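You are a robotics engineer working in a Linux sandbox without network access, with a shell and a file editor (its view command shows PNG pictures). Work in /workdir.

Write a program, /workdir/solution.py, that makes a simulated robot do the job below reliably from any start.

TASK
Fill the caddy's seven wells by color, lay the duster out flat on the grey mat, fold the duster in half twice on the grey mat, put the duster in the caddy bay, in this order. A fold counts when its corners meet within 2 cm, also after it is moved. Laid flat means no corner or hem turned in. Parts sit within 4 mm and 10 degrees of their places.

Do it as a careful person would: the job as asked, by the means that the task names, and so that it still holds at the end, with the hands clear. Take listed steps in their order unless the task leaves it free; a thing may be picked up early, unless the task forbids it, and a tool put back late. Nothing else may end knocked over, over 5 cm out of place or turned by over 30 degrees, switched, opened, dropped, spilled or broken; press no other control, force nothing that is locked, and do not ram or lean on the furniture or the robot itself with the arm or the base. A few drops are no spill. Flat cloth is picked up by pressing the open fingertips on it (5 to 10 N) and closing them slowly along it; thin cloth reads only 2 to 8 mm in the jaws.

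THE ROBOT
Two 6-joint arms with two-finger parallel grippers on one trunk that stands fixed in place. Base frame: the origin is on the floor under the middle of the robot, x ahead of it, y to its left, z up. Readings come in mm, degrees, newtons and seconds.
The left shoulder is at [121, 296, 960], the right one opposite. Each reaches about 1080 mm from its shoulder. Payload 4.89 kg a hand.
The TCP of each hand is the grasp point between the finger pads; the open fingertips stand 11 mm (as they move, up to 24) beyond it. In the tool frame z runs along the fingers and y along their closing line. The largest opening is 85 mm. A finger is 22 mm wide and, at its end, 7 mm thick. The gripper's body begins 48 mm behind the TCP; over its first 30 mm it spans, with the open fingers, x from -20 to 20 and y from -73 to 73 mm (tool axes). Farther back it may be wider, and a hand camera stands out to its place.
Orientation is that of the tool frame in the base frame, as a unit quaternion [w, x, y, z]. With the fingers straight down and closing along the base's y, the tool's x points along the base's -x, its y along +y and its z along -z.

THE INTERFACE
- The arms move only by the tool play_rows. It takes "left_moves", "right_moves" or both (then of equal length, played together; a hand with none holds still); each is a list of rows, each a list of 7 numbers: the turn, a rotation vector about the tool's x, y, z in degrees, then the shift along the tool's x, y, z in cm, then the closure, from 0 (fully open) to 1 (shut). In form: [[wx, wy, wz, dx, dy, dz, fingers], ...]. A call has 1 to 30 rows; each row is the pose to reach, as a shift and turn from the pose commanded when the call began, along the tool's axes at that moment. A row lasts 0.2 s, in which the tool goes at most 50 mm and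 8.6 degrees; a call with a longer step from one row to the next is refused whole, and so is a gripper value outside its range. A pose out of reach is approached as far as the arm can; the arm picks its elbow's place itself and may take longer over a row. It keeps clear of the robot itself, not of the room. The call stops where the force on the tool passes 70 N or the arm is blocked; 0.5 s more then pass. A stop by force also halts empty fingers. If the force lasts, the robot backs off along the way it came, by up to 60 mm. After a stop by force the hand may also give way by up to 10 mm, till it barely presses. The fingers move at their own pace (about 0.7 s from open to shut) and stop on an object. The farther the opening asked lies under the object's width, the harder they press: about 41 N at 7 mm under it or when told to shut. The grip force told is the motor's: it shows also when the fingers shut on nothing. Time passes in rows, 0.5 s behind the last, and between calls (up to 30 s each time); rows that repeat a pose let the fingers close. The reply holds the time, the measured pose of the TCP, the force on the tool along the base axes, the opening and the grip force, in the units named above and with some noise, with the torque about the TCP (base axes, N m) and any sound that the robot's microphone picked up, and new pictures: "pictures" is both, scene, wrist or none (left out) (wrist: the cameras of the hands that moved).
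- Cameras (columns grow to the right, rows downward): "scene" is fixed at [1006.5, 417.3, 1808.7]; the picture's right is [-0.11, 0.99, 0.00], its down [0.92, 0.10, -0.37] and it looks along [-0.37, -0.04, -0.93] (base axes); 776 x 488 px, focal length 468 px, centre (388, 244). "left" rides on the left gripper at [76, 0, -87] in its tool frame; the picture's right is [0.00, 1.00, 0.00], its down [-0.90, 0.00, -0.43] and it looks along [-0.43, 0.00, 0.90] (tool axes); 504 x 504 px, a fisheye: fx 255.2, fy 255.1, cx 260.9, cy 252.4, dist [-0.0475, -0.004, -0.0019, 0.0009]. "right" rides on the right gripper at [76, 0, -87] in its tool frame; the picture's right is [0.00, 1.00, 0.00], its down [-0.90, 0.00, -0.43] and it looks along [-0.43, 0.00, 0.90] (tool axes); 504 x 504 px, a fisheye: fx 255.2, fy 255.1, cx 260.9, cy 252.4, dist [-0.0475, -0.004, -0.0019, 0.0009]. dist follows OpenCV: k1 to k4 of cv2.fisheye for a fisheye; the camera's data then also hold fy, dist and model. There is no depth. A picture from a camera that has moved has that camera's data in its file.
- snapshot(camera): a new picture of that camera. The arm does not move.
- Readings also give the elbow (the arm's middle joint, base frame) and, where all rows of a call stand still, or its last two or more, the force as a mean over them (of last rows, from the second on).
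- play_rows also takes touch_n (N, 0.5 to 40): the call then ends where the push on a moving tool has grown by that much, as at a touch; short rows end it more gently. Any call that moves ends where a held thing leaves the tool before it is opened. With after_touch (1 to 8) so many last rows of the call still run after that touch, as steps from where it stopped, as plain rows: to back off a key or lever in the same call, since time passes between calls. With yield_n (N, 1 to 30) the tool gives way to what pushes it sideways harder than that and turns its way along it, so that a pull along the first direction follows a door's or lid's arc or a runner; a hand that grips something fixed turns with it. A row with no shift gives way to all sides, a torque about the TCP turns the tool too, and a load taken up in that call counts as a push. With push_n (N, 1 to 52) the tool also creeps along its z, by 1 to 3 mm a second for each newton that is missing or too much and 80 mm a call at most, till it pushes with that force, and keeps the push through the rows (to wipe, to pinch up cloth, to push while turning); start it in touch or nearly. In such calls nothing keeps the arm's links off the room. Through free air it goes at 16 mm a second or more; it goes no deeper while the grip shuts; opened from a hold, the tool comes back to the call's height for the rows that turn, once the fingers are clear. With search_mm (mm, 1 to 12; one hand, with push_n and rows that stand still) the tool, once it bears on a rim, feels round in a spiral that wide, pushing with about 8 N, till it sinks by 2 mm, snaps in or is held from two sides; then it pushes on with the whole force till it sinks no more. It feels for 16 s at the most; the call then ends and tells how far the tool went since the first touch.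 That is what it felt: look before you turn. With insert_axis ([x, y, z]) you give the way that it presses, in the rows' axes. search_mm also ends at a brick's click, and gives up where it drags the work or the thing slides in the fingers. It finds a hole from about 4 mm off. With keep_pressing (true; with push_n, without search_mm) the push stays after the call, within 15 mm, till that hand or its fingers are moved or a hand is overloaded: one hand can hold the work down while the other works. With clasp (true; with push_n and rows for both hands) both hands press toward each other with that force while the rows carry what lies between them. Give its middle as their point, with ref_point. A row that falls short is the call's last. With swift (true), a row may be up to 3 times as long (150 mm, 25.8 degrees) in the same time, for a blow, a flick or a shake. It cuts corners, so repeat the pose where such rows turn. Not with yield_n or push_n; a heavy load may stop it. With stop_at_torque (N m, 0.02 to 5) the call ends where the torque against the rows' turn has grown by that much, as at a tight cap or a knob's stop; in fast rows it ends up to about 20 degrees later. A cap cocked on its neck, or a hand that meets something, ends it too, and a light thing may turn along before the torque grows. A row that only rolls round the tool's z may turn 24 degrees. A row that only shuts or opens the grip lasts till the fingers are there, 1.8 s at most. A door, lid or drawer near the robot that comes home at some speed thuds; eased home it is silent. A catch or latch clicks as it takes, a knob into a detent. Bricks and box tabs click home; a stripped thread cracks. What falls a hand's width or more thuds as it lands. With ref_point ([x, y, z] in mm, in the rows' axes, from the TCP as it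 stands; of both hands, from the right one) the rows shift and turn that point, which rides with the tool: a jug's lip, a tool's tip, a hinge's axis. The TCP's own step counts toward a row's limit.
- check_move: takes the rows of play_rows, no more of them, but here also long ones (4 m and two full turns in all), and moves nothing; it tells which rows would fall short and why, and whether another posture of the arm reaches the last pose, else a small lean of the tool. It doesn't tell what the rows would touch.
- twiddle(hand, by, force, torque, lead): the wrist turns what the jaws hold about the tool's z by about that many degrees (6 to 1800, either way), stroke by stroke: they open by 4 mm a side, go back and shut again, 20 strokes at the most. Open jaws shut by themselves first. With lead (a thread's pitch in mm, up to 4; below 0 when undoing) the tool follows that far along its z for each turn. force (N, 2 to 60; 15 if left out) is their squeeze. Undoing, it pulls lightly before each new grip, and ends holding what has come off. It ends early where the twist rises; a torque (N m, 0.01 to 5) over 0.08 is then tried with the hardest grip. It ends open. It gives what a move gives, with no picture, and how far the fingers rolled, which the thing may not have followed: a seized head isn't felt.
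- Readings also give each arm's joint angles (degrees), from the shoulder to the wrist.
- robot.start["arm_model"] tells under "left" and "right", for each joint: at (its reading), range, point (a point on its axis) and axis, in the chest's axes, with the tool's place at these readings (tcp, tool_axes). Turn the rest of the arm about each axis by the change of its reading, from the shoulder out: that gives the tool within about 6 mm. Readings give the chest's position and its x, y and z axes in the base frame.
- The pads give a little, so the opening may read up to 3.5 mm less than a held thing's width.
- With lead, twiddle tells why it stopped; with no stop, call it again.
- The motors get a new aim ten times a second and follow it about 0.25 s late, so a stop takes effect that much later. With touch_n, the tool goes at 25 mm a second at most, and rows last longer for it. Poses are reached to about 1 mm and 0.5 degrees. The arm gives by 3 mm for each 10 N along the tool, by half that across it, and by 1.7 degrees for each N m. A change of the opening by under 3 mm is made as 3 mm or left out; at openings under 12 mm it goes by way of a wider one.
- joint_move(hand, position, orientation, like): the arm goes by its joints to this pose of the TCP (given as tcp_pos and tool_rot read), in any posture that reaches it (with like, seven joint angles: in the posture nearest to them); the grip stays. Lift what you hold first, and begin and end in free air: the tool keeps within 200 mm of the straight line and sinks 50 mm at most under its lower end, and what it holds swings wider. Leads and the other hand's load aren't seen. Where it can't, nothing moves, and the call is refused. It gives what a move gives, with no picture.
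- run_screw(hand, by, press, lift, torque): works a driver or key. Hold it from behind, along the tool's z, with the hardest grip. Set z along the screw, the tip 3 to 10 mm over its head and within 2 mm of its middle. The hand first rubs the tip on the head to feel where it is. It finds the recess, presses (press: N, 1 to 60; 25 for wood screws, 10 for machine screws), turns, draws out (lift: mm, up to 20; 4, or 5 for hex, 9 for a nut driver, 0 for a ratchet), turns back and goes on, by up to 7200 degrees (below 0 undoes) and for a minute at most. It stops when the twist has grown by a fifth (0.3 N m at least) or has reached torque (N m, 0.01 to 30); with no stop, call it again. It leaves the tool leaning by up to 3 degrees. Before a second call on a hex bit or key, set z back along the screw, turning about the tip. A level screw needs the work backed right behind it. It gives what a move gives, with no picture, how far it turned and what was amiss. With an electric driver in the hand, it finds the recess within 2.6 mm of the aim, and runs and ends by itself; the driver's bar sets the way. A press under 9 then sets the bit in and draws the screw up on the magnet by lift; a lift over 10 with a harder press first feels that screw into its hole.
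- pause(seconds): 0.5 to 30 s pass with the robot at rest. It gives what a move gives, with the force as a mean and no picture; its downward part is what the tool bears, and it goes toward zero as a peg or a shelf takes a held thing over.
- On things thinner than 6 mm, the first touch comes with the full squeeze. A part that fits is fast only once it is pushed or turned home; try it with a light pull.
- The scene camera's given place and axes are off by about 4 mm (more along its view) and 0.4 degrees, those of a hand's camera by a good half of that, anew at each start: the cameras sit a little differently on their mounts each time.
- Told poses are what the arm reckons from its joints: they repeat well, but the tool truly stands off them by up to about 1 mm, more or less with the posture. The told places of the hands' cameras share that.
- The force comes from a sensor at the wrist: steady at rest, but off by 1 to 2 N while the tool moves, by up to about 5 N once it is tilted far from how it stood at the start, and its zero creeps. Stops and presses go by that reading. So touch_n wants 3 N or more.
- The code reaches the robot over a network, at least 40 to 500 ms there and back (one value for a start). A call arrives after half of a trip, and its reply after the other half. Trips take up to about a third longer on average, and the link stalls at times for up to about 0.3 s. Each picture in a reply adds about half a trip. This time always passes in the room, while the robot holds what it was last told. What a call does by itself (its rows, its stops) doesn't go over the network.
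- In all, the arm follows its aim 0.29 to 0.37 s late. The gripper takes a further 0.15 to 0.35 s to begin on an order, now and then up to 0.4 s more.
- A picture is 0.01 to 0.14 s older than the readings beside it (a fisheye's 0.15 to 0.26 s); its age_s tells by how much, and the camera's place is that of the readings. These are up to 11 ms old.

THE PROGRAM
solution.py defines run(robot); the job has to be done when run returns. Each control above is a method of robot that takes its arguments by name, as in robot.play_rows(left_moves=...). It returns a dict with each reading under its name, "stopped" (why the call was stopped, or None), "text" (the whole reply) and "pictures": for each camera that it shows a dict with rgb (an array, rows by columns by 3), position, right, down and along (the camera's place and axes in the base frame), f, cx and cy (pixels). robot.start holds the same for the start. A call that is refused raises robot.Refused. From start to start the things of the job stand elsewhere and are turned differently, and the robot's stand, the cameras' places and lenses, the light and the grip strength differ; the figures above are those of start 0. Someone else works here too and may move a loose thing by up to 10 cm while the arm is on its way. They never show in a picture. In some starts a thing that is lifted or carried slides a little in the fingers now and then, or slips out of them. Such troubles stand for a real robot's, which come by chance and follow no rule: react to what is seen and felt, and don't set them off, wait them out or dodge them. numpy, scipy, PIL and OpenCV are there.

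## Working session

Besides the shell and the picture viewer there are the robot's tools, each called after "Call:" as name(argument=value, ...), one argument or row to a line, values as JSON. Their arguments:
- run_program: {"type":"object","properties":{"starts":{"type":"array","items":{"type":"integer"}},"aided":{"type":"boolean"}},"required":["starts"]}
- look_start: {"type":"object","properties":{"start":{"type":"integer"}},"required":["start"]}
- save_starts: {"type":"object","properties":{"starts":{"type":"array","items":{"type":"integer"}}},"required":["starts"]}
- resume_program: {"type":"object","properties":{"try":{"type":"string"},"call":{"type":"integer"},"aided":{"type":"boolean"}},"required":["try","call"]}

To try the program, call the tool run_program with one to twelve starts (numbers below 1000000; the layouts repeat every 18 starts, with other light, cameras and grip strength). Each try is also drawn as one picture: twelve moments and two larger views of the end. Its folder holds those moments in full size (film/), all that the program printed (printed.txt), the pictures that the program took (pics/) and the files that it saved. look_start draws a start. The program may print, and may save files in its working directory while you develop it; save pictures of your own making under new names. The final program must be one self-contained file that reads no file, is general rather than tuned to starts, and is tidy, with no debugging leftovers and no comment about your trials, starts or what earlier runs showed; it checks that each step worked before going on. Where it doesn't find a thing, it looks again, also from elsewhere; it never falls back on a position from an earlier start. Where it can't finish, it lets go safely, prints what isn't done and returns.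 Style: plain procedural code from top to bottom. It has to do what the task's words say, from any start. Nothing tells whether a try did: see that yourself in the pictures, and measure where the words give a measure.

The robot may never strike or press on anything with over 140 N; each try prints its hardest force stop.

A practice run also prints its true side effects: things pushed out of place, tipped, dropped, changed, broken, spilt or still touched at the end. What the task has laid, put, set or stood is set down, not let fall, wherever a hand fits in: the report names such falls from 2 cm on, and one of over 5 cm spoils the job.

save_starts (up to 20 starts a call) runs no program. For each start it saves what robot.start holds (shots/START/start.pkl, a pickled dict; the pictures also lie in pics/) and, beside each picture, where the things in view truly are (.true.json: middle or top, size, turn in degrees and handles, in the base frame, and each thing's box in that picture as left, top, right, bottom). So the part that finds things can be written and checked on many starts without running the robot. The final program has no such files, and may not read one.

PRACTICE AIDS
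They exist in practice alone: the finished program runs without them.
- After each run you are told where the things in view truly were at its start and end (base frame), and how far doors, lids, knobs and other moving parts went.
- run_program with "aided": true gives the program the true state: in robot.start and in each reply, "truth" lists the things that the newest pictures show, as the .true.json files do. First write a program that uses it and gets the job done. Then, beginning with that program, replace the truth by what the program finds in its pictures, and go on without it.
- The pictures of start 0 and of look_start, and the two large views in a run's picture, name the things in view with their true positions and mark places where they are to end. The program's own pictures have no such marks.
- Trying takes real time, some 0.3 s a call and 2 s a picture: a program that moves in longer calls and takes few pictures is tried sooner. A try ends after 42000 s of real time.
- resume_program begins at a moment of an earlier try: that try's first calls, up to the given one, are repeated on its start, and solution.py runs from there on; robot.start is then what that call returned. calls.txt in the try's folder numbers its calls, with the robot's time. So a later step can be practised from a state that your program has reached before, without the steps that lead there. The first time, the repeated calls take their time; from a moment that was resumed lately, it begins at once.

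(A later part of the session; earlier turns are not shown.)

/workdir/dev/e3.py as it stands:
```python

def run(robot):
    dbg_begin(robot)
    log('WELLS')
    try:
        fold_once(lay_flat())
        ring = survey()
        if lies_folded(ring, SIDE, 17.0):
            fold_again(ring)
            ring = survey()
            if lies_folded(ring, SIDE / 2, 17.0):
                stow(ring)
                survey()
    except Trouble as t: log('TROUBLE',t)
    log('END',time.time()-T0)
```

View /workdir/my/a.png

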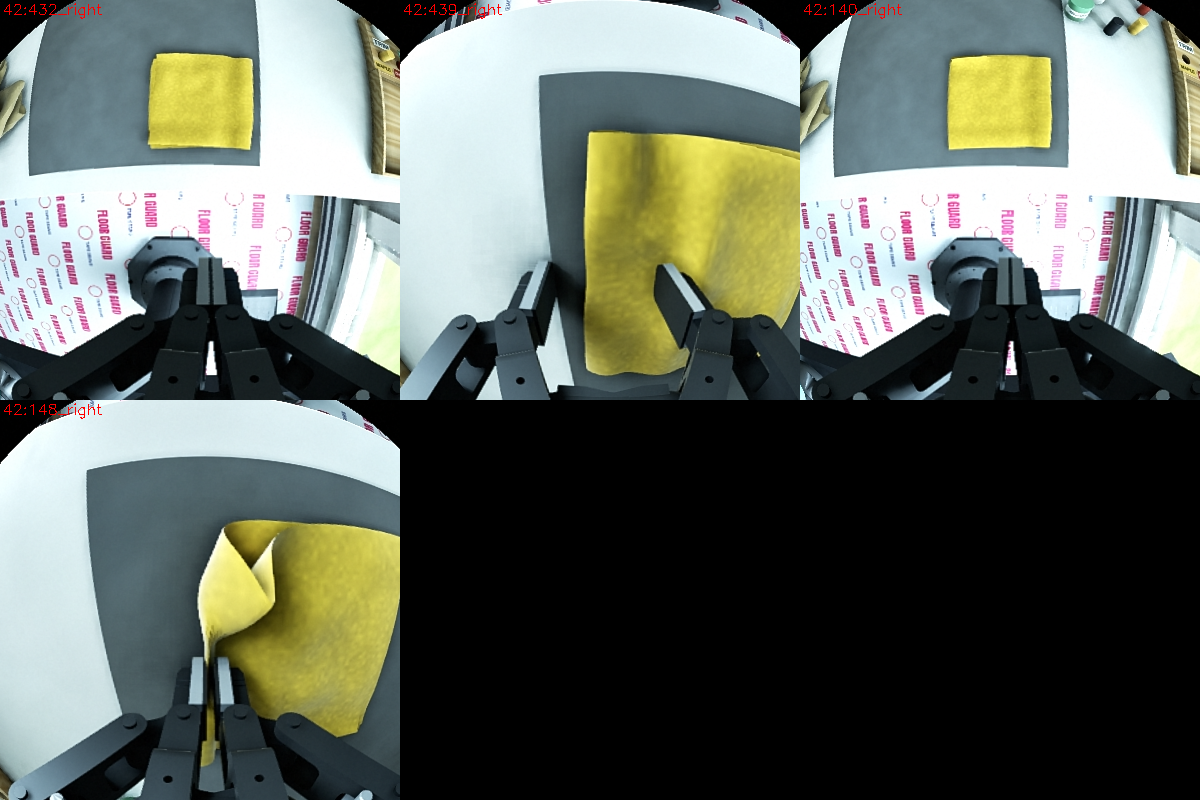

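```bash
cd /workdir/dev; wc -l core.py kin.py see.py parts.py cloth.py main.py e3.py dbg.py; cat mk.sh; cat core.py kin.py
```

```text
  156 core.py
   92 kin.py
  130 see.py
  425 parts.py
  578 cloth.py
   44 main.py
   15 e3.py
   45 dbg.py
 1485 total
cd /workdir/dev; cat core.py kin.py see.py parts.py cloth.py "$@" > ../solution.py; python3 -m py_compile ../solution.py
import itertools

import cv2
import numpy as np
from scipy import ndimage
from scipy.optimize import least_squares, linear_sum_assignment
from scipy.spatial.transform import Rotation

HANDS = ('left', 'right')
UP = np.array([0.0, 0.0, 1.0])
LENS = np.array([76.0, 0.0, -87.0])        # hand camera, tool frame
TABLE, MAT_TOP = 720.0, 722.0
MAT_HALF = np.array([200.0, 220.0])
WALLS = np.array([715.0, 345.0])           # at the bench's end and behind it, from the mat's middle
ARM_RADIUS = 65.0
HAND_BULK = np.array([[85.0, 0.0, -92.0], [0.0, 62.0, -58.0], [0.0, -62.0, -58.0]])

S = {}                                     # robot, newest readings and what has been found


class Trouble(Exception):
    """A step that can't be finished."""


# ---------------------------------------------------------------- geometry

def unit(v):
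    v = np.asarray(v, float)
    return v / (np.linalg.norm(v) + 1e-12)


def dist(a, b):
    return np.linalg.norm(np.asarray(a)[..., :2] - np.asarray(b)[..., :2], axis=-1)


def at(xy, z):
    return np.array([xy[0], xy[1], z], float)


def heading(deg):
    return np.array([np.cos(np.radians(deg)), np.sin(np.radians(deg))])


def bearing(v):
    return float(np.degrees(np.arctan2(v[1], v[0])))


def wrap(deg):
    return (deg + 180.0) % 360.0 - 180.0


def axes(deg):
    """Rows: the x and y directions of a frame turned by `deg`."""
    return np.array([heading(deg), heading(deg + 90.0)])


def turn(axis, deg):
    x, y, z = unit(axis)
    K = np.array([[0.0, -z, y], [z, 0.0, -x], [-y, x, 0.0]])
    return np.eye(3) + np.sin(np.radians(deg)) * K + (1.0 - np.cos(np.radians(deg))) * K @ K


def tool_rot(yaw, tilt=0.0):
    """Fingers down, camera behind them as seen along `yaw`, fingertips swung forward by `tilt`."""
    return turn(UP, yaw) @ turn([0, 1, 0], 180.0 - tilt)


def reach_rot(yaw, tilt):
    """Fingertips swung toward `yaw` by `tilt`, with the camera above them."""
    return tool_rot(yaw + 180.0, -tilt)


# ---------------------------------------------------------------- readings and moves, in the bench's frame

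def to_bench(p):
    return S['bench'] @ (np.asarray(p, float) - S['origin'])


def note(reply):
    S['now'].update({k: v for k, v in reply.items() if k != 'pictures'})
    return reply


def pose(hand):
    w, x, y, z = S['now'][hand + '_tool_rot']
    return to_bench(S['now'][hand + '_tcp_pos']), S['bench'] @ Rotation.from_quat([x, y, z, w]).as_matrix()


def width(hand):
    return S['now'][hand + '_grip_width']


def force(hand):
    return S['bench'] @ S['now'][hand + '_force']


def closure(opening):
    return float(np.clip(1.0 - opening / 85.0, 0.0, 1.0))


def finger_length(opening):
    """How far the fingertips stand beyond the TCP."""
    return float(np.interp(opening, [0, 20, 42, 60, 85], [23.5, 23.3, 21.8, 18.5, 10.7]))


def sample(hand, stops, speed):
    """Poses and openings, one for each row, along straight legs through `stops` (place, rotation, opening, rows)."""
    p, R = pose(hand)
    w = S['opening'][hand]
    rows = []
    for stop in stops:
        q, Q, v, n = (old if new is None else new for old, new in zip((p, R, w, 1), (*stop, None, None, None)))
        spin = Rotation.from_matrix(R.T @ Q).as_rotvec()
        n = int(np.ceil(max(n, np.linalg.norm(q - p) / (0.2 * speed), np.degrees(np.linalg.norm(spin)) / 8.0)))
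        rows += [(p + t * (q - p), R @ Rotation.from_rotvec(t * spin).as_matrix(), w + t * (v - w)) for t in np.arange(1, n + 1) / n]
        p, R, w = q, Q, v
    return rows


def play(tracks, **options):
    """Plays the rows of one or both hands; tells whether they all ran."""
    n = max(len(track) for track in tracks.values())
    for first in range(0, n, 30):
        moves = {}
        for hand, track in tracks.items():
            p, R = pose(hand)
            rows = (track + [track[-1]] * n)[first:min(first + 30, n)]
            moves[hand + '_moves'] = [[*np.degrees(Rotation.from_matrix(R.T @ Q).as_rotvec()).tolist(), *(R.T @ (q - p) / 10).tolist(), closure(w)]
                                      for q, Q, w in rows]
            S['opening'][hand] = rows[-1][2]
        reply = note(S['robot'].play_rows(**moves, **options))
        if reply['stopped'] or 'short by' in reply['text']:
            if not options: log('SHORT', (reply['stopped'] or '')[:70], [l[-130:] for l in reply['text'].split('\n') if 'short by' in l]) #DBG
            return False
    return True


def move(hand, *stops, speed=220.0, **options):
    return play({hand: sample(hand, stops, speed)}, **options)


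def placed(pic):
    """A picture with its camera's place and axes in the bench's frame."""
    return {**pic, 'position': to_bench(pic['position']), **{k: S['bench'] @ pic[k] for k in ('right', 'down', 'along')}}


def snap(camera):
    pic = placed(note(S['robot'].snapshot(camera=camera))['pictures'][camera])
    pic['position'] = pic['position'] + S['lens_shift'][camera] @ [pic['right'], pic['down'], pic['along']]
    return pic


def begin(robot):
    S.update(robot=robot, now=dict(robot.start), origin=np.zeros(3), bench=np.eye(3), arms=read_arms(robot.start))
    S['opening'] = {hand: width(hand) for hand in HANDS}
    S['lens_shift'] = {camera: np.zeros(3) for camera in (*HANDS, 'scene')}


def read_arms(start):
    """Link lengths of both arms, from the arm model."""
    arms = {}
    for hand, model in start['arm_model'].items():
        pts = np.array(model['point']) + start['chest position']
        n = np.array(model['axis'][1])
        flat = lambda v: np.linalg.norm(v - (v @ n) * n)
        along = np.array(model['axis'][5])
        tool_z = np.array(model['axis'][6])
        wrist = pts[5] + ((pts[6] - pts[5]) @ along) * along
        arms[hand] = dict(base=pts[0], side=(wrist - pts[0]) @ n, upper=flat(pts[3] - pts[1]), fore=flat(pts[4] - pts[3]),
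                          neck=flat(wrist - pts[4]), hand=abs((np.array(model['tcp']) + start['chest position'] - wrist) @ tool_z))
    return arms


def posture(hand, p, R):
    """Spare reach (mm), roll of the last joint (degrees) and the arm's joints as points, elbow up."""
    arm = S['arms'][hand]
    base = to_bench(arm['base'])
    wrist = p - arm['hand'] * R[:, 2]
    d = wrist - base
    phi = np.arctan2(d[1], d[0]) - np.arcsin(np.clip(arm['side'] / np.hypot(d[0], d[1]), -1, 1))
    out, n = np.array([np.cos(phi), np.sin(phi), 0.0]), np.array([-np.sin(phi), np.cos(phi), 0.0])
    u = unit(np.cross(R[:, 2], n))
    e = wrist - arm['neck'] * u - base
    r, h = e @ out, e[2]
    span = np.hypot(r, h)
    a, b = arm['upper'], arm['fore']
    rise = np.arctan2(h, r) + np.arccos(np.clip((a * a + span * span - b * b) / (2 * a * span), -1, 1))
    elbow = base + a * (np.cos(rise) * out + np.sin(rise) * UP)
    roll = np.degrees(np.arctan2(R[:, 1] @ -u, R[:, 0] @ -u))
    return a + b - span, roll, [base, elbow, base + r * out + h * UP, wrist - arm['neck'] * u, wrist, p]


def travel(hand, p, R, opening=None, speed=240.0):
    """Straight to a pose through free air, rolling the way that the last joint allows."""
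    p0, R0 = pose(hand)
    r0, r1 = posture(hand, p0, R0)[1], posture(hand, p, R)[1]
    n = int(abs(r1 - r0) // 24) + 1
    stops = []
    for t in np.arange(1, n) / n:
        q, z = p0 + t * (p - p0), unit(R0[:, 2] + t * (R[:, 2] - R0[:, 2]))
        y = unit(np.cross(z, [1.0, 0.0, 0.0]))
        Q = np.column_stack([np.cross(y, z), y, z])
        stops.append((q, Q @ turn(UP, posture(hand, q, Q)[1] - r0 - t * (r1 - r0)), opening))
    return move(hand, *stops, (p, R, opening), speed=speed)


def margin(hand, p, R):
    """How far (mm) a pose stays from the arm's limits and from the walls."""
    spare, roll, joints = posture(hand, p, R)
    arm = np.array(joints[1:5])[:, :2] + ARM_RADIUS
    bulk = (p + HAND_BULK @ R.T)[:, :2] + 22.0
    return min(spare - 6.0, 2.0 * (169.0 - abs(roll)), np.min(WALLS - arm), np.min(WALLS - bulk))


def shoulder(hand):
    return to_bench(S['arms'][hand]['base'])


def park(hand, wider=0.0):
    """Draws a hand back from the bench, out of the other's way and of the scene camera's view."""
    yaw = wider + (130.0 if hand == 'left' else 90.0)
    p = at(shoulder(hand)[:2] + 420.0 * heading(yaw), 1050.0)
    if np.linalg.norm(pose(hand)[0] - p) > 20.0:
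        travel(hand, p, tool_rot(yaw))


def look(hand):
    move(hand, (None, None, None, 1))
    return snap(hand)


def look_from(hand, spot, height, opening=None):
    """A picture of the hand's camera from about this place, the camera above the fingers."""
    ahead = bearing(spot[:2] - shoulder(hand)[:2])
    side = 1.0 if posture(hand, *pose(hand))[1] > -90.0 else -1.0
    options = []
    for short in (0.0, 60.0, 120.0, 200.0):
        for tilt in (12.0, 24.0):
            for yaw in ahead + np.arange(-90.0, 91.0, 10.0):
                R = reach_rot(yaw, tilt)
                p = at(spot[:2] - (0.25 * (height - TABLE) + short) * heading(yaw), height) - R @ LENS
                roll = posture(hand, p, R)[1]
                if margin(hand, p, R) > 0:
                    options.append((short + tilt + abs(yaw - ahead) / 3 + 40 * (roll * side < 0), p, R))
    if not options:
        raise Trouble('a place on the bench is out of sight')
    travel(hand, *min(options, key=lambda o: o[0])[1:], opening)
    return look(hand)
```

```bash
cd /workdir/dev; cat see.py; cat main.py e3.py dbg.py
```

```text
def project(pic, points):
    """Pixels of points given in the base frame."""
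    d = np.asarray(points, float) - pic['position']
    x, y, z = d @ pic['right'], d @ pic['down'], d @ pic['along']
    if pic.get('model') == 'fisheye':
        r = np.hypot(x, y) + 1e-9
        t = np.arctan2(r, z)
        k = np.polyval([*pic['dist'][::-1], 1.0], t * t) * t / r
        k = np.where(t < 1.08, k, 1e3)
    else:
        k = 1.0 / np.maximum(z, 1e-3)
    return np.stack([pic['cx'] + pic['f'] * k * x, pic['cy'] + pic.get('fy', pic['f']) * k * y], -1)


def colours(pic, xy, z):
    """What the picture shows at a grid of places at height z; NaN out of view."""
    uv = project(pic, np.dstack([xy, np.broadcast_to(z, xy.shape[:2])])).astype(np.float32)
    return cv2.remap(pic['rgb'].astype(np.float32), uv[..., 0], uv[..., 1], cv2.INTER_LINEAR, borderValue=(np.nan,) * 3)


def tone(rgb):
    return np.log(rgb + 25.0)


def fit_ring(pic, centre, z, radius, slack=3.0):
    """Centre, radius and edge share of the round edge nearest to a guess."""
    centre = np.array(centre[:2], float)
    rays = heading(np.arange(0, 360, 5.0)).T
    for reach in (slack, 1.5):
        radii = radius + np.arange(-reach - 0.5, reach + 0.6, 0.125)
        patch = np.nan_to_num(np.sqrt(colours(pic, centre + rays[:, None] * radii[None, :, None], z)))
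        edge = np.linalg.norm(patch[:, 8:] - patch[:, :-8], axis=2)
        edge = cv2.GaussianBlur(edge, (7, 1), 1.5)
        found, strength = radii[4:-4][edge.argmax(1)], edge.max(1)
        A = np.column_stack([rays, np.ones(len(rays))])
        trust = np.minimum(strength / 1.0, 1.0)
        fit = np.array([0.0, 0.0, np.median(found)])
        for scale in (reach, 1.0, 0.5, 0.3, 0.3, 0.3):
            w = trust / (1 + ((A @ fit - found) / scale) ** 2) + 1e-6
            fit = np.linalg.lstsq(A * w[:, None], found * w, rcond=None)[0]
        centre, radius = centre + fit[:2], fit[2]
    return centre, radius, float(np.mean((abs(A @ fit - found) < 0.6) & (strength > 0.25)))


def plan_grid(centre, half, step, yaw=0.0):
    """Places of a top view's pixels: columns along the frame's x, rows along its y."""
    xs, ys = (np.arange(-round(h / step), round(h / step) + 1) * step for h in half)
    return np.asarray(centre[:2], float) + np.dstack(np.meshgrid(xs, ys)) @ axes(yaw)


def contrast(image, blur):
    """Light and dark against the surroundings, from -1 to 1; 0 out of view."""
    grey = tone(image.mean(2))
    seen = np.isfinite(grey).astype(np.float32)
    grey = np.nan_to_num(grey)
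    around = cv2.GaussianBlur(grey, (0, 0), blur) / (cv2.GaussianBlur(seen, (0, 0), blur) + 1e-6)
    return (np.tanh((grey - around) / 0.15) * seen).astype(np.float32)


def best_match(field, grid, pattern, yaws):
    """Score, place and turn at which a pattern fits a top view best."""
    side = int(np.hypot(*pattern.shape)) // 2
    middle = (np.array(pattern.shape[::-1]) - 1) / 2
    best = (-1.0, None, None)
    for yaw in yaws:
        A = axes(yaw).T
        turned = cv2.warpAffine(pattern, np.column_stack([A, side - A @ middle]), (2 * side + 1, 2 * side + 1))
        score = cv2.filter2D(field, -1, turned, borderType=cv2.BORDER_CONSTANT) / np.sum(pattern ** 2)
        spot = np.unravel_index(score.argmax(), score.shape)
        best = max(best, (float(score[spot]), grid[spot], float(yaw)), key=lambda b: b[0])
    return best


def mat_edges(pic, centre, yaw, slack):
    """Points on the mat's outline near a guess of it, with the outward direction there."""
    along = np.linspace(-0.9, 0.9, 30)
    sides = np.array([[1.0, 0.0], [0.0, 1.0], [-1.0, 0.0], [0.0, -1.0]])
    spots = np.concatenate([(side + along[:, None] * side[::-1]) * MAT_HALF for side in sides]) @ axes(yaw) + centre
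    outward = np.repeat(sides, len(along), axis=0)
    steps = np.arange(-slack - 3, slack + 3.1, 0.5)
    strip = colours(pic, spots[:, None] + (outward @ axes(yaw))[:, None] * steps[None, :, None], MAT_TOP).mean(2)
    rise = cv2.GaussianBlur(np.nan_to_num(strip[:, 12:] - strip[:, :-12]), (9, 1), 2.0)
    good = (rise.max(1) > 25) & np.isfinite(strip).all(1)
    return (spots + outward @ axes(yaw) * steps[6:-6][rise.argmax(1)][:, None])[good], outward[good]


def fit_mat(pic, centre, yaw):
    """The mat's middle and turn from its outline, and the share of the outline that fits."""
    for slack in (14.0, 6.0):
        points, outward = mat_edges(pic, centre, yaw, slack)
        if len(points) < 20:
            return centre, yaw, 0.0
        miss = lambda v: np.sum((points - v[:2]) @ axes(v[2]).T * outward, 1) - abs(outward) @ MAT_HALF * v[3]
        fit = least_squares(miss, [*centre, yaw, 1.0], loss='cauchy', f_scale=1.5).x
        centre, yaw = fit[:2], fit[2]
    return centre, yaw, np.sum(abs(miss(fit)) < 2.5) / 120


def find_mat(pic):
    grid = plan_grid((750.0, 150.0), (600.0, 800.0), 6.0)
    drawn = np.where((abs(plan_grid((0, 0), MAT_HALF + 36, 6.0)) < MAT_HALF).all(2), 60.0, 160.0)
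    _, centre, yaw = best_match(contrast(colours(pic, grid, MAT_TOP), 3.0), grid, contrast(drawn[..., None], 3.0), np.arange(0, 180, 3))
    return fit_mat(pic, centre, yaw if heading(yaw + 90.0) @ centre > 0 else yaw - 180.0)


def without_hand(pic):
    """A hand camera's picture with the rows that show the fingers blanked."""
    rgb = pic['rgb'].astype(np.float32)
    rgb[int(pic['cy']) + 14:] = np.nan
    return {**pic, 'rgb': rgb}


def true_up(hand, pic):
    """Corrects the hand camera's sideways place by the seam between the shut fingers."""
    p, R = pose(hand)
    across, along = np.meshgrid(np.arange(-12.0, 12.0, 0.1), np.arange(-2.0, 16.0))
    points = p + np.dstack([np.full_like(across, 11.0), across, along]) @ R.T
    profile = ndimage.gaussian_filter1d(tone(colours(pic, points[..., :2], points[..., 2])).mean((0, 2)), 3.0)
    dip = np.minimum(profile[:-50], profile[50:]) - profile[25:-25]
    if dip.max() > 0.12:
        S['lens_shift'][hand][0] -= across[0, 25 + dip.argmax()]
    log('true_up', hand, dip.max().round(2), S['lens_shift']) #DBG


def colour_gap(a, b, shade=0.4):
    """Difference of two tones, in which light and shade count by this share only."""
    d = a - b
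    return np.linalg.norm(d - (1.0 - shade) * d.mean(-1, keepdims=True), axis=-1)


# ---------------------------------------------------------------- the job

def find_bench():
    """Sets the bench's frame on the mat, finds the caddy roughly and chooses the hands."""
    centre, yaw, _ = find_mat(placed(S['robot'].start['pictures']['scene']))
    S.update(origin=at(centre, 0.0), bench=turn(UP, -yaw))
    S['caddy'] = find_caddy(placed(S['robot'].start['pictures']['scene']), (0.0, 50.0), (750.0, 330.0))[1:]
    S['oblique'] = dist(shoulder('right'), (0.0, 0.0)) > 1000.0
    S['lead'] = 'left' if S['oblique'] else 'right'


def put_duster_away(hand):
    for _ in range(V.get('rounds', 2)):
        fold_once(lay_flat())
        ring = survey()
        if not (lies_folded(ring, SIDE, 14.0) and on_mat(ring)):
            continue
        fold_again(ring)
        ring = survey()
        if not (lies_folded(ring, SIDE / 2, 14.0) and on_mat(ring)):
            continue
        sight_caddy(hand)
        park(hand)
        stow(ring)
        ring = survey()
        return
    raise Trouble('the duster is not folded')


def run(robot):
    begin(robot)
    try:
        find_bench()
        hand = min(HANDS, key=lambda h: dist(shoulder(h), S['caddy'][0]))
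        park('left' if hand == 'right' else 'right')
        fill_wells(hand)
        log('WELLS'); dbg_parts() #DBG
        put_duster_away(hand)
    except Trouble as trouble:
        print('Not done:', trouble)
        log('TROUBLE', trouble) #DBG
    log('END', time.time() - T0) #DBG

def run(robot):
    dbg_begin(robot)
    log('WELLS')
    try:
        fold_once(lay_flat())
        ring = survey()
        if lies_folded(ring, SIDE, 17.0):
            fold_again(ring)
            ring = survey()
            if lies_folded(ring, SIDE / 2, 17.0):
                stow(ring)
                survey()
    except Trouble as t: log('TROUBLE',t)
    log('END',time.time()-T0)


import time
T0=time.time()
def log(*a):
    with open('log.txt','a') as f: print('%4d'%S['now'].get('clock',0),*a,file=f)
def tr(name):
    return [x for x in S['now'].get('truth') or [] if x['name'] in name]
def dbg_part(xy,R):
    T=[to_bench(x['centre'])[:2] for x in tr(('paint pot','wax stick'))]
    if T:
        d=xy-min(T,key=lambda t:dist(t,xy)); log('  seen-true along,left',(axes(bearing(R[:,2]))@d).round(1))
def dbg_parts():
    if 'truth' not in S['now']: return
    S['now'].update(truth=S['robot'].snapshot(camera='scene').get('truth'))
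    log('  parts',[(int(x['size'][0]),to_bench(x['centre']).round().astype(int).tolist(),x['tilt']) for x in tr(('paint pot','wax stick'))])
DROP=set()
def dbg_drop(hand,k):
    if k not in DROP: return False
    DROP.discard(k); p,R=pose(hand)
    move(hand,(p,turn(at(heading(bearing(R[:,2])+30+S['now']['clock']*37%120),0),-34 if k<3 else -20)@R)); move(hand,(None,None,width(hand)+8,1),(None,None,None,4)); move(hand,(p,R,0.0)); return True
np.set_printoptions(precision=2,suppress=True,linewidth=170,legacy='1.25')
def dbg_cloth(tag,cam=None):
    if 'truth' not in S['now']: return
    if cam: note(S['robot'].snapshot(camera=cam))
    d=tr(('duster',))
    if not d: return log(tag,'unseen')
    d=d[0]; C=np.array([to_bench(c) for c in d['own_corners']]); C[:,2]-=722
    G=np.linalg.norm(C[:,None]-C,axis=2); pairs=min(max(G[0,1],G[2,3]),max(G[0,3],G[1,2]))
    log('TRUE',tag,' '.join('(%d,%d,%d)'%tuple(c.round()) for c in C),'top',d['top_z']-722,'open',d['lies_open'],'pairs %d all %d'%(pairs,G.max()),'w',width('left'),width('right'))
MATS=[{'top': [582.0, 547.0, 722.0], 'yaw': -45.0}, {'top': [798.0, 25.0, 722.0], 'yaw': -90.0}, {'top': [582.0, 547.0, 722.0], 'yaw': -45.0}, {'top': [798.0, 25.0, 722.0], 'yaw': -90.0}, {'top': [582.0, 547.0, 722.0], 'yaw': -45.0}, {'top': [582.0, 547.0, 722.0], 'yaw': -45.0}, {'top': [798.0, -25.0, 722.0], 'yaw': -90.0}, {'top': [798.0, -25.0, 722.0], 'yaw': -90.0}, {'top': [582.0, 547.0, 722.0], 'yaw': -45.0}, {'top': [798.0, -125.0, 722.0], 'yaw': -90.0}, {'top': [798.0, 25.0, 722.0], 'yaw': -90.0}, {'top': [582.0, 547.0, 722.0], 'yaw': -45.0}, {'top': [798.0, -25.0, 722.0], 'yaw': -90.0}, {'top': [582.0, 547.0, 722.0], 'yaw': -45.0}, {'top': [798.0, -25.0, 722.0], 'yaw': -90.0}, {'top': [798.0, -25.0, 722.0], 'yaw': -90.0}, {'top': [798.0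, 25.0, 722.0], 'yaw': -90.0}, {'top': [582.0, 547.0, 722.0], 'yaw': -45.0}]
def dbg_begin(robot,start=None):
    begin(robot)
    for h in HANDS: S['opening'][h]=width(h) if width(h)>8 else 0.0
    m=MATS[start%18] if start is not None else [x for x in note(robot.snapshot(camera='scene'))['truth'] if x['name']=='grey mat'][0]
    S['origin']=at(m['top'],0); S['bench']=turn(UP,-m['yaw'])
    S['oblique']=dist(shoulder('right'),(0,0))>1000.
    S['lead']='left' if S['oblique'] else 'right'
    S['caddy']=np.array([508.,42.]),0.
V={}
def dbg_diff(tag,cam):
    note(S['robot'].snapshot(camera=cam)); d=tr(('duster',))
    if not d: return log(tag,'unseen')
    C=np.array([to_bench(c) for c in d[0]['own_corners']])
    log(tag,'span01 %d span32 %d'%(dist(C[0],C[1]),dist(C[3],C[2])),(C[3]-C[0]).round(),(C[2]-C[1]).round(),'w',width('left'),width('right'))
```

```bash
cd /workdir/dev; sed -n 1,300p cloth.py
```

```text
# ---------------------------------------------------------------- seeing the duster

SIDE = 298.0                               # of the flat duster
FOUR_LAYERS = 3.0                          # the least that they read in the jaws
NEAREST_PINCH = 385.0                      # to a shoulder: a folded arm doesn't press evenly


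def yellowness(rgb):
    return np.nan_to_num((rgb[..., :2].min(-1) - rgb[..., 2]) / (rgb[..., :2].max(-1) + 20.0))


def disc(radius):
    return cv2.getStructuringElement(cv2.MORPH_ELLIPSE, (2 * radius + 1, 2 * radius + 1))


def duster_outline(pic, z=MAT_TOP + 2.0):
    """Points 1 mm apart round the largest strongly yellow patch of the bench, counter-clockwise; None if there is none."""
    grid = plan_grid((130.0, 10.0), (560.0, 330.0), 1.0)
    yellow = cv2.GaussianBlur(yellowness(colours(pic, grid, z)), (0, 0), 1.0)
    if np.sum(yellow > 0.36) < 1500:
        return None
    level = np.percentile(yellow[yellow > 0.36], 75)
    core = cv2.morphologyEx(np.uint8(yellow > 0.66 * level), cv2.MORPH_OPEN, disc(2))
    mask = cv2.morphologyEx(cv2.dilate(core, disc(4)) & (yellow > 0.42 * level), cv2.MORPH_CLOSE, disc(2))
    rings = cv2.findContours(mask, cv2.RETR_EXTERNAL, cv2.CHAIN_APPROX_NONE)[0]
    if not rings:
        return None
    column, row = max(rings, key=cv2.contourArea)[::-1, 0].T
    ring = ndimage.gaussian_filter1d(grid[row, column], 1.5, axis=0, mode='wrap')
    run = np.cumsum(dist(ring, np.roll(ring, 1, 0)))
    return np.column_stack([np.interp(np.arange(run[-1]), run, c, period=run[-1]) for c in ring.T])


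def share(ring):
    """How much of the flat duster an outline covers."""
    return cv2.contourArea(np.float32(ring)) / SIDE ** 2


def cross(a, b):
    return a[..., 0] * b[..., 1] - a[..., 1] * b[..., 0]


def stretch(ring, first, last):
    return np.roll(ring, -first, 0)[:(last - first) % len(ring) + 1]


def line_through(points):
    along, spot = cv2.fitLine(np.float32(points), cv2.DIST_HUBER, 1.0, 0.01, 0.01).reshape(2, 2).astype(float)
    return spot, along * np.sign(along @ (points[-1] - points[0]) + 1e-9)


def meeting(a, b):
    return a[0] + a[1] * cross(b[0] - a[0], b[1]) / (cross(a[1], b[1]) + 1e-9)


def four_corners(ring):
    """Where the four sides of a roughly square-cornered outline meet, counter-clockwise."""
    marks = np.sort(cv2.convexHull(np.float32(ring[::4]), returnPoints=False)[:, 0]) * 4
    hull = ring[marks]
    spans = cross(hull[None, :, None] - hull[:, None, None], hull[None, None, :] - hull[:, None, None])
    i, j = np.unravel_index((spans.max(2) - spans.min(2)).argmax(), spans.shape[:2])
    marks = np.sort(marks[[i, spans[i, j].argmin(), j, spans[i, j].argmax()]])
    sides = [stretch(ring, a, b) for a, b in zip(marks, np.roll(marks, -1))]
    lines = [line_through(side[len(side) // 12:len(side) - len(side) // 12]) for side in sides]
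    return np.array([meeting(lines[k - 1], lines[k]) for k in range(4)])


def likely_corners(ring):
    """Points of an outline that may be corners of the cloth: how unlike one each is, its index, and the directions of its two hems."""
    onward, back = (np.roll(ring, -step, 0) - ring for step in (30, -30))
    angle = np.degrees(np.arctan2(cross(onward, back), np.sum(onward * back, 1))) % 360.0
    found = []
    for k in np.flatnonzero((ndimage.minimum_filter1d(angle, 61, mode='wrap') == angle) & (angle < 135.0)):
        hems = stretch(ring, k + 10, k + 70), stretch(ring, k - 70, k - 10)[::-1]
        lines = [line_through(hem) for hem in hems]
        bent = sum(abs(cross(hem - spot, along)).max() for hem, (spot, along) in zip(hems, lines))
        skew = abs(wrap(bearing(lines[1][1]) - bearing(lines[0][1]) - 90.0))
        found.append((min(bent / 5.0, 2.0) + skew / 15.0 + min(dist(meeting(*lines), ring[k]) / 15.0, 1.5), k, lines[0][1], lines[1][1]))
    return found


def hem_at(pic, spot, outward):
    """Where the yellow ends on a line through `spot`."""
    grid = plan_grid(spot, (30.0, 8.0), 0.5, bearing(outward))
    profile = yellowness(colours(pic, grid, MAT_TOP + 1.0)).mean(0)
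    return grid[16, np.convolve(profile, [-1, -1, -1, -1, 0, 1, 1, 1, 1], 'valid').argmax() + 4]


def survey():
    """The duster's outline with both hands drawn back."""
    for hand in HANDS + HANDS:
        park(hand)
    ring = duster_outline(snap('scene'))
    dbg_cloth('survey') #DBG
    for spot in [(0.0, -60.0), (300.0, -60.0), (0.0, 160.0), (300.0, 160.0)]:
        if ring is not None and share(ring) > 0.08:
            return ring
        ring = duster_outline(without_hand(look_from(S['lead'], np.array(spot), 1090.0, 0.0)))
        park(S['lead'])
    raise Trouble('the duster is not to be seen')


def measure(centre, yaw, z):
    """The duster's outline seen from above along `yaw`, which makes it truest across that line."""
    hand, height = S['lead'], 1100.0
    views = [(at(centre[:2] - 0.2 * (height - TABLE) * heading(a), height) - reach_rot(a, 8.0) @ LENS, reach_rot(a, 8.0)) for a in (yaw, yaw + 180.0)]
    views += [(at(centre[:2] + 0.2 * (height - TABLE) * heading(a), height) - tool_rot(a, 8.0) @ LENS, tool_rot(a, 8.0)) for a in (yaw, yaw + 180.0)]
    views = [view for view in views if margin(hand, *view) > 0.0]
    if views:
        travel(hand, *views[0], 0.0)
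    ring = duster_outline(without_hand(look(hand) if views else look_from(hand, centre, height, 0.0)), z)
    park(hand)
    return ring


# ---------------------------------------------------------------- planning for one or both hands

def tip_pose(tip, R, opening=0.0):
    """The TCP's place with the fingertips over `tip` and their lowest edge at its height."""
    return tip - finger_length(opening) * R[:, 2] + 11.0 * abs(R[2, 0]) * UP


def arm_gap(poses):
    """The least gap between the two arms, taken as chains of balls."""
    chains = []
    for hand, (p, R) in poses.items():
        base, elbow, fore, neck, wrist, _ = posture(hand, p, R)[2]
        side, flange = neck - fore, p - 110.0 * R[:, 2]
        links = [(base + side, elbow + side, 70.0), (elbow, fore, 50.0), (neck, wrist, 50.0), (wrist, flange, 50.0), (flange, p, 30.0), (flange, p + R @ LENS, 30.0)]
        chains.append(np.concatenate([np.linspace([*a, radius], [*b, radius], 12) for a, b, radius in links]))
    a, b = chains[0][:, None], chains[-1]
    return np.min(np.linalg.norm(a[..., :3] - b[:, :3], axis=2) - a[..., 3] - b[:, 3]) if len(chains) > 1 else np.inf


def reaching(hand, tip, R, opening=0.0):
    """TCP and rotation that bring the fingertips to `tip`, swung outward as far as the reach asks for, and that swing
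    (degrees; infinite if none does). Near the bench both fingertips stay at one height."""
    low = tip[2] < MAT_TOP + 20.0
    axis = np.cross(at(tip - shoulder(hand), 0.0), UP)
    axis = R[:, 1] * np.sign(R[:, 1] @ axis + 1e-9) if low else axis
    for swing in range(0, 58, 3):
        Q = turn(axis, swing) @ R
        if min(margin(hand, tip_pose(tip + rise * UP, Q), Q) for rise in (0.0, 70.0 * low)) > 6.0:
            return tip_pose(tip, Q, opening), Q, swing
    return tip_pose(tip, R, opening), R, np.inf


def splayed(tip, yaw, other):
    """The tool's rotation along `yaw`, leaning away from the other hand's fingertips where they are close."""
    return tool_rot(yaw, np.clip((240.0 - dist(tip, other)) / 5.0, 0.0, 22.0) * np.sign(heading(yaw) @ (other - tip)[:2]))


def plan_ways(ways, leans=None):
    """Fingertip places and rotations along each hand's way, a list of places and closing directions that begins with the pinch;
    None if the arms can't go there. `leans` may give, by hand, the tilt to keep toward the left of the closing direction."""
    choices = []
    for (hand, way), other in zip(ways.items(), reversed(ways.values())):
        choices.append([])
        for side in (90.0, -90.0):
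            track = [(tip, tool_rot(closing + side, leans[hand] * side / 90.0) if leans else splayed(tip, closing + side, near)) for (tip, closing), (near, _) in zip(way, other)]
            poses = [reaching(hand, *stop) for stop in track]
            swings, rolls = np.array([(swing, posture(hand, p, R)[1]) for p, R, swing in poses]).T
            if swings.max() < np.inf and np.all(abs(np.diff(rolls)) < 150.0) and dist(way[0][0], shoulder(hand)) > NEAREST_PINCH:
                choices[-1].append((swings.max() + 2 * swings[0] + abs(rolls).max() / 10, track, [stop[:2] for stop in poses]))
    for combination in sorted(itertools.product(*choices), key=lambda c: sum(choice[0] for choice in c)):
        if all(arm_gap(dict(zip(ways, poses))) > 12.0 for poses in zip(*[choice[2] for choice in combination])):
            return dict(zip(ways, [choice[1] for choice in combination]))
    return None


def bar_ways(grips, route):
    """Ways for two hands that hold the ends of a line of cloth. `grips` gives each hand's pinch as place and closing direction,
    `route` the line's middle, height, bearing from the left hand to the right, and length."""
    ways = {}
    for hand, sign in zip(HANDS, (-0.5, 0.5)):
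        xy, closing = grips[hand]
        ways[hand] = [(at(xy, MAT_TOP), closing)]
        across = 90.0 * np.sign(wrap(closing - route[0][2]))
        ways[hand] += [(at(middle + sign * length * heading(yaw), MAT_TOP + z), yaw + across) for middle, z, yaw, length in route]
    return ways


def swung(grips, height, start, yaw):
    """A route that lifts a line of cloth to this height and takes it, turning, to a new place."""
    line = grips['right'][0] - grips['left'][0]
    middle, length = (grips['right'][0] + grips['left'][0]) / 2, np.linalg.norm(line)
    turning = wrap(yaw - bearing(line))
    steps = [(0.0, 60.0), (0.25, height), (0.5, height), (0.75, height), (1.0, height)]
    return [(middle + t * (start - middle), z, bearing(line) + t * turning, length) for t, z in steps]


# ---------------------------------------------------------------- handling cloth

def together(*legs, speed=150.0, **options):
    """Moves hands in step. Each leg gives, by hand, (place, rotation, opening) and the least number of rows."""
    now = {hand: (*pose(hand), S['opening'][hand]) for stops, _ in legs for hand in stops}
    tracks = {hand: [] for hand in now}
    for stops, rows in legs:
        for hand, old in now.items():
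            now[hand] = p, R, _ = [a if b is None else b for a, b in zip(old, (*stops.get(hand, ()), None, None, None))]
            rows = max(rows, np.linalg.norm(p - old[0]) / (0.2 * speed), np.degrees(Rotation.from_matrix(old[1].T @ R).magnitude()) / 8.0)
        for hand in now:
            tracks[hand].append((*now[hand], np.ceil(rows)))
    return play({hand: sample(hand, track, speed) for hand, track in tracks.items()}, **options)


def shifted(hands, shift):
    return {hand: (pose(hand)[0] + shift,) for hand in hands}


def opened(hands, opening):
    return {hand: (None, None, opening) for hand in hands}


def has_cloth(hands):
    return all(width(hand) > 0.8 for hand in hands)


def press(grips, opening, push=7.5):
    """Sets the open fingertips on the cloth, at a place and with a rotation for each hand."""
    over = lambda z: {hand: (tip_pose(at(xy, MAT_TOP + z), R, opening), R, opening) for hand, (xy, R) in grips.items()}
    together((over(22.0), 2), (over(7.0), 3))
    together((opened(grips, opening), 7), push_n=push)


def gather(hands, push=7.5):
    """Closes the pressed fingers slowly along the cloth and eases off."""
    if not together((opened(hands, 0.0), 9), ({}, 2), push_n=push) and 'force' not in (S['now']['stopped'] or ''):
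        log('  GATHER CUT', S['now']['text'][:400].replace('\n', ' '), [S['now'][h + '_joint angles'] for h in hands]) #DBG
        together((opened(hands, 0.0), 1), ({}, 3), push_n=push)
    log('  gathered', [(round(force(hand)[2], 1), width(hand)) for hand in hands], S['now']['stopped'] or '') #DBG
    together((shifted(hands, 6.0 * UP), 2), ({}, 2))
    return has_cloth(hands)


def follow(tracks, first, last=None, speed=130.0):
    """Takes the held cloth along a part of the planned tracks, keeping each hand as far off its track as it is now.
    Tells whether the cloth is still in the fingers."""
    off = {hand: track[first - 1][1].T @ at(fingertips(hand) - track[first - 1][0], 0.0) for hand, track in tracks.items()}
    legs = [({hand: reaching(hand, tip + at(R @ off[hand], 0.0), R)[:2] for hand, (tip, R) in zip(tracks, stops)}, 1) for stops in zip(*tracks.values())]
    arrived = together(*legs[first:last], speed=speed)
    if not arrived: log('LOST', [width(hand) for hand in HANDS]) #DBG
    return has_cloth(tracks) and (arrived or together(legs[first:last][-1], speed=speed) or has_cloth(tracks))


def fingertips(hand):
    p, R = pose(hand)
    return p + finger_length(S['opening'][hand]) * R[:, 2]


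def rise_clear(hands):
    """Lifts the empty hands off the bench, drawing the right one aside where the arms would meet."""
    together((shifted(hands, 26.0 * UP), 3))
    (p, R), left = pose('right'), pose('left')
    if arm_gap({'left': left, 'right': (p + 70.0 * UP, R)}) < 25.0:
        aside = [p + at(120.0 * heading(yaw), 15.0) for yaw in range(0, 360, 30)]
        move('right', (max(aside, key=lambda q: min(arm_gap({'left': left, 'right': (q, R)}), 3.0 * margin('right', q, R))), R))
    together((shifted(hands, 35.0 * UP), 2))


def let_go(hands, opening=30.0):
    """Lowers whatever is still held to the bench, opens and rises."""
    for hand in hands:
        tip = fingertips(hand)
        if has_cloth([hand]) and S['opening'][hand] == 0.0 and tip[2] > MAT_TOP + 35.0:
            move(hand, reaching(hand, at(np.clip(tip[:2], -130.0, 130.0), MAT_TOP + 25.0), pose(hand)[1])[:2], speed=130.0)
    together((opened(hands, opening), 3), ({}, 2))
    rise_clear(hands)


def iron(strokes):
    """Holds the cloth down with one fingertip while the other slides outward over it, turning out what is turned in.
    `strokes` gives, by hand, the place that is held, the outward direction and the tool's rotation."""
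    spread = lambda opening, z: {hand: (tip_pose(at(held + opening / 2 * outward, z[hand]), R, opening), R, opening) for hand, (held, outward, R) in strokes.items()}
    together((spread(14.0, dict.fromkeys(strokes, MAT_TOP + 35.0)), 2))
    press({hand: (held + 7.0 * outward, R) for hand, (held, outward, R) in strokes.items()}, 14.0, 6.0)
    level = {hand: fingertips(hand)[2] - 11.0 * abs(R[2, 0]) for hand, (_, _, R) in strokes.items()}
    together(*[(spread(opening, level), 1) for opening in np.linspace(18.0, 85.0, 17)], ({}, 2), push_n=6.0)
    log('  ironed', [(force(h).round().tolist(), width(h)) for h in strokes], S['now']['stopped'] or '') #DBG
    together((shifted(strokes, 8.0 * UP), 2), (shifted(strokes, 40.0 * UP), 1))


def pinch_corners(tracks, corners, opening):
    """Looks at each corner from close above, corrects the aim by what it sees, and pinches."""
    grips = {}
    for hand, (corner, inward) in corners.items():
        xy, R = tracks[hand][0][0][:2], reaching(hand, *tracks[hand][0])[1]
        travel(hand, tip_pose(at(xy, MAT_TOP + 70.0), R), R, 85.0)
        ring = duster_outline(look(hand))
        near = [] if ring is None else ring[dist(ring, corner) < 28.0]
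        if len(near) < 20:
            return False
        seen = near[np.argmin(near @ inward)]
        log('  corner', hand, corner, seen - corner) #DBG
        grips[hand] = xy + seen - corner, R
    press(grips, opening)
    return gather(list(grips))
```

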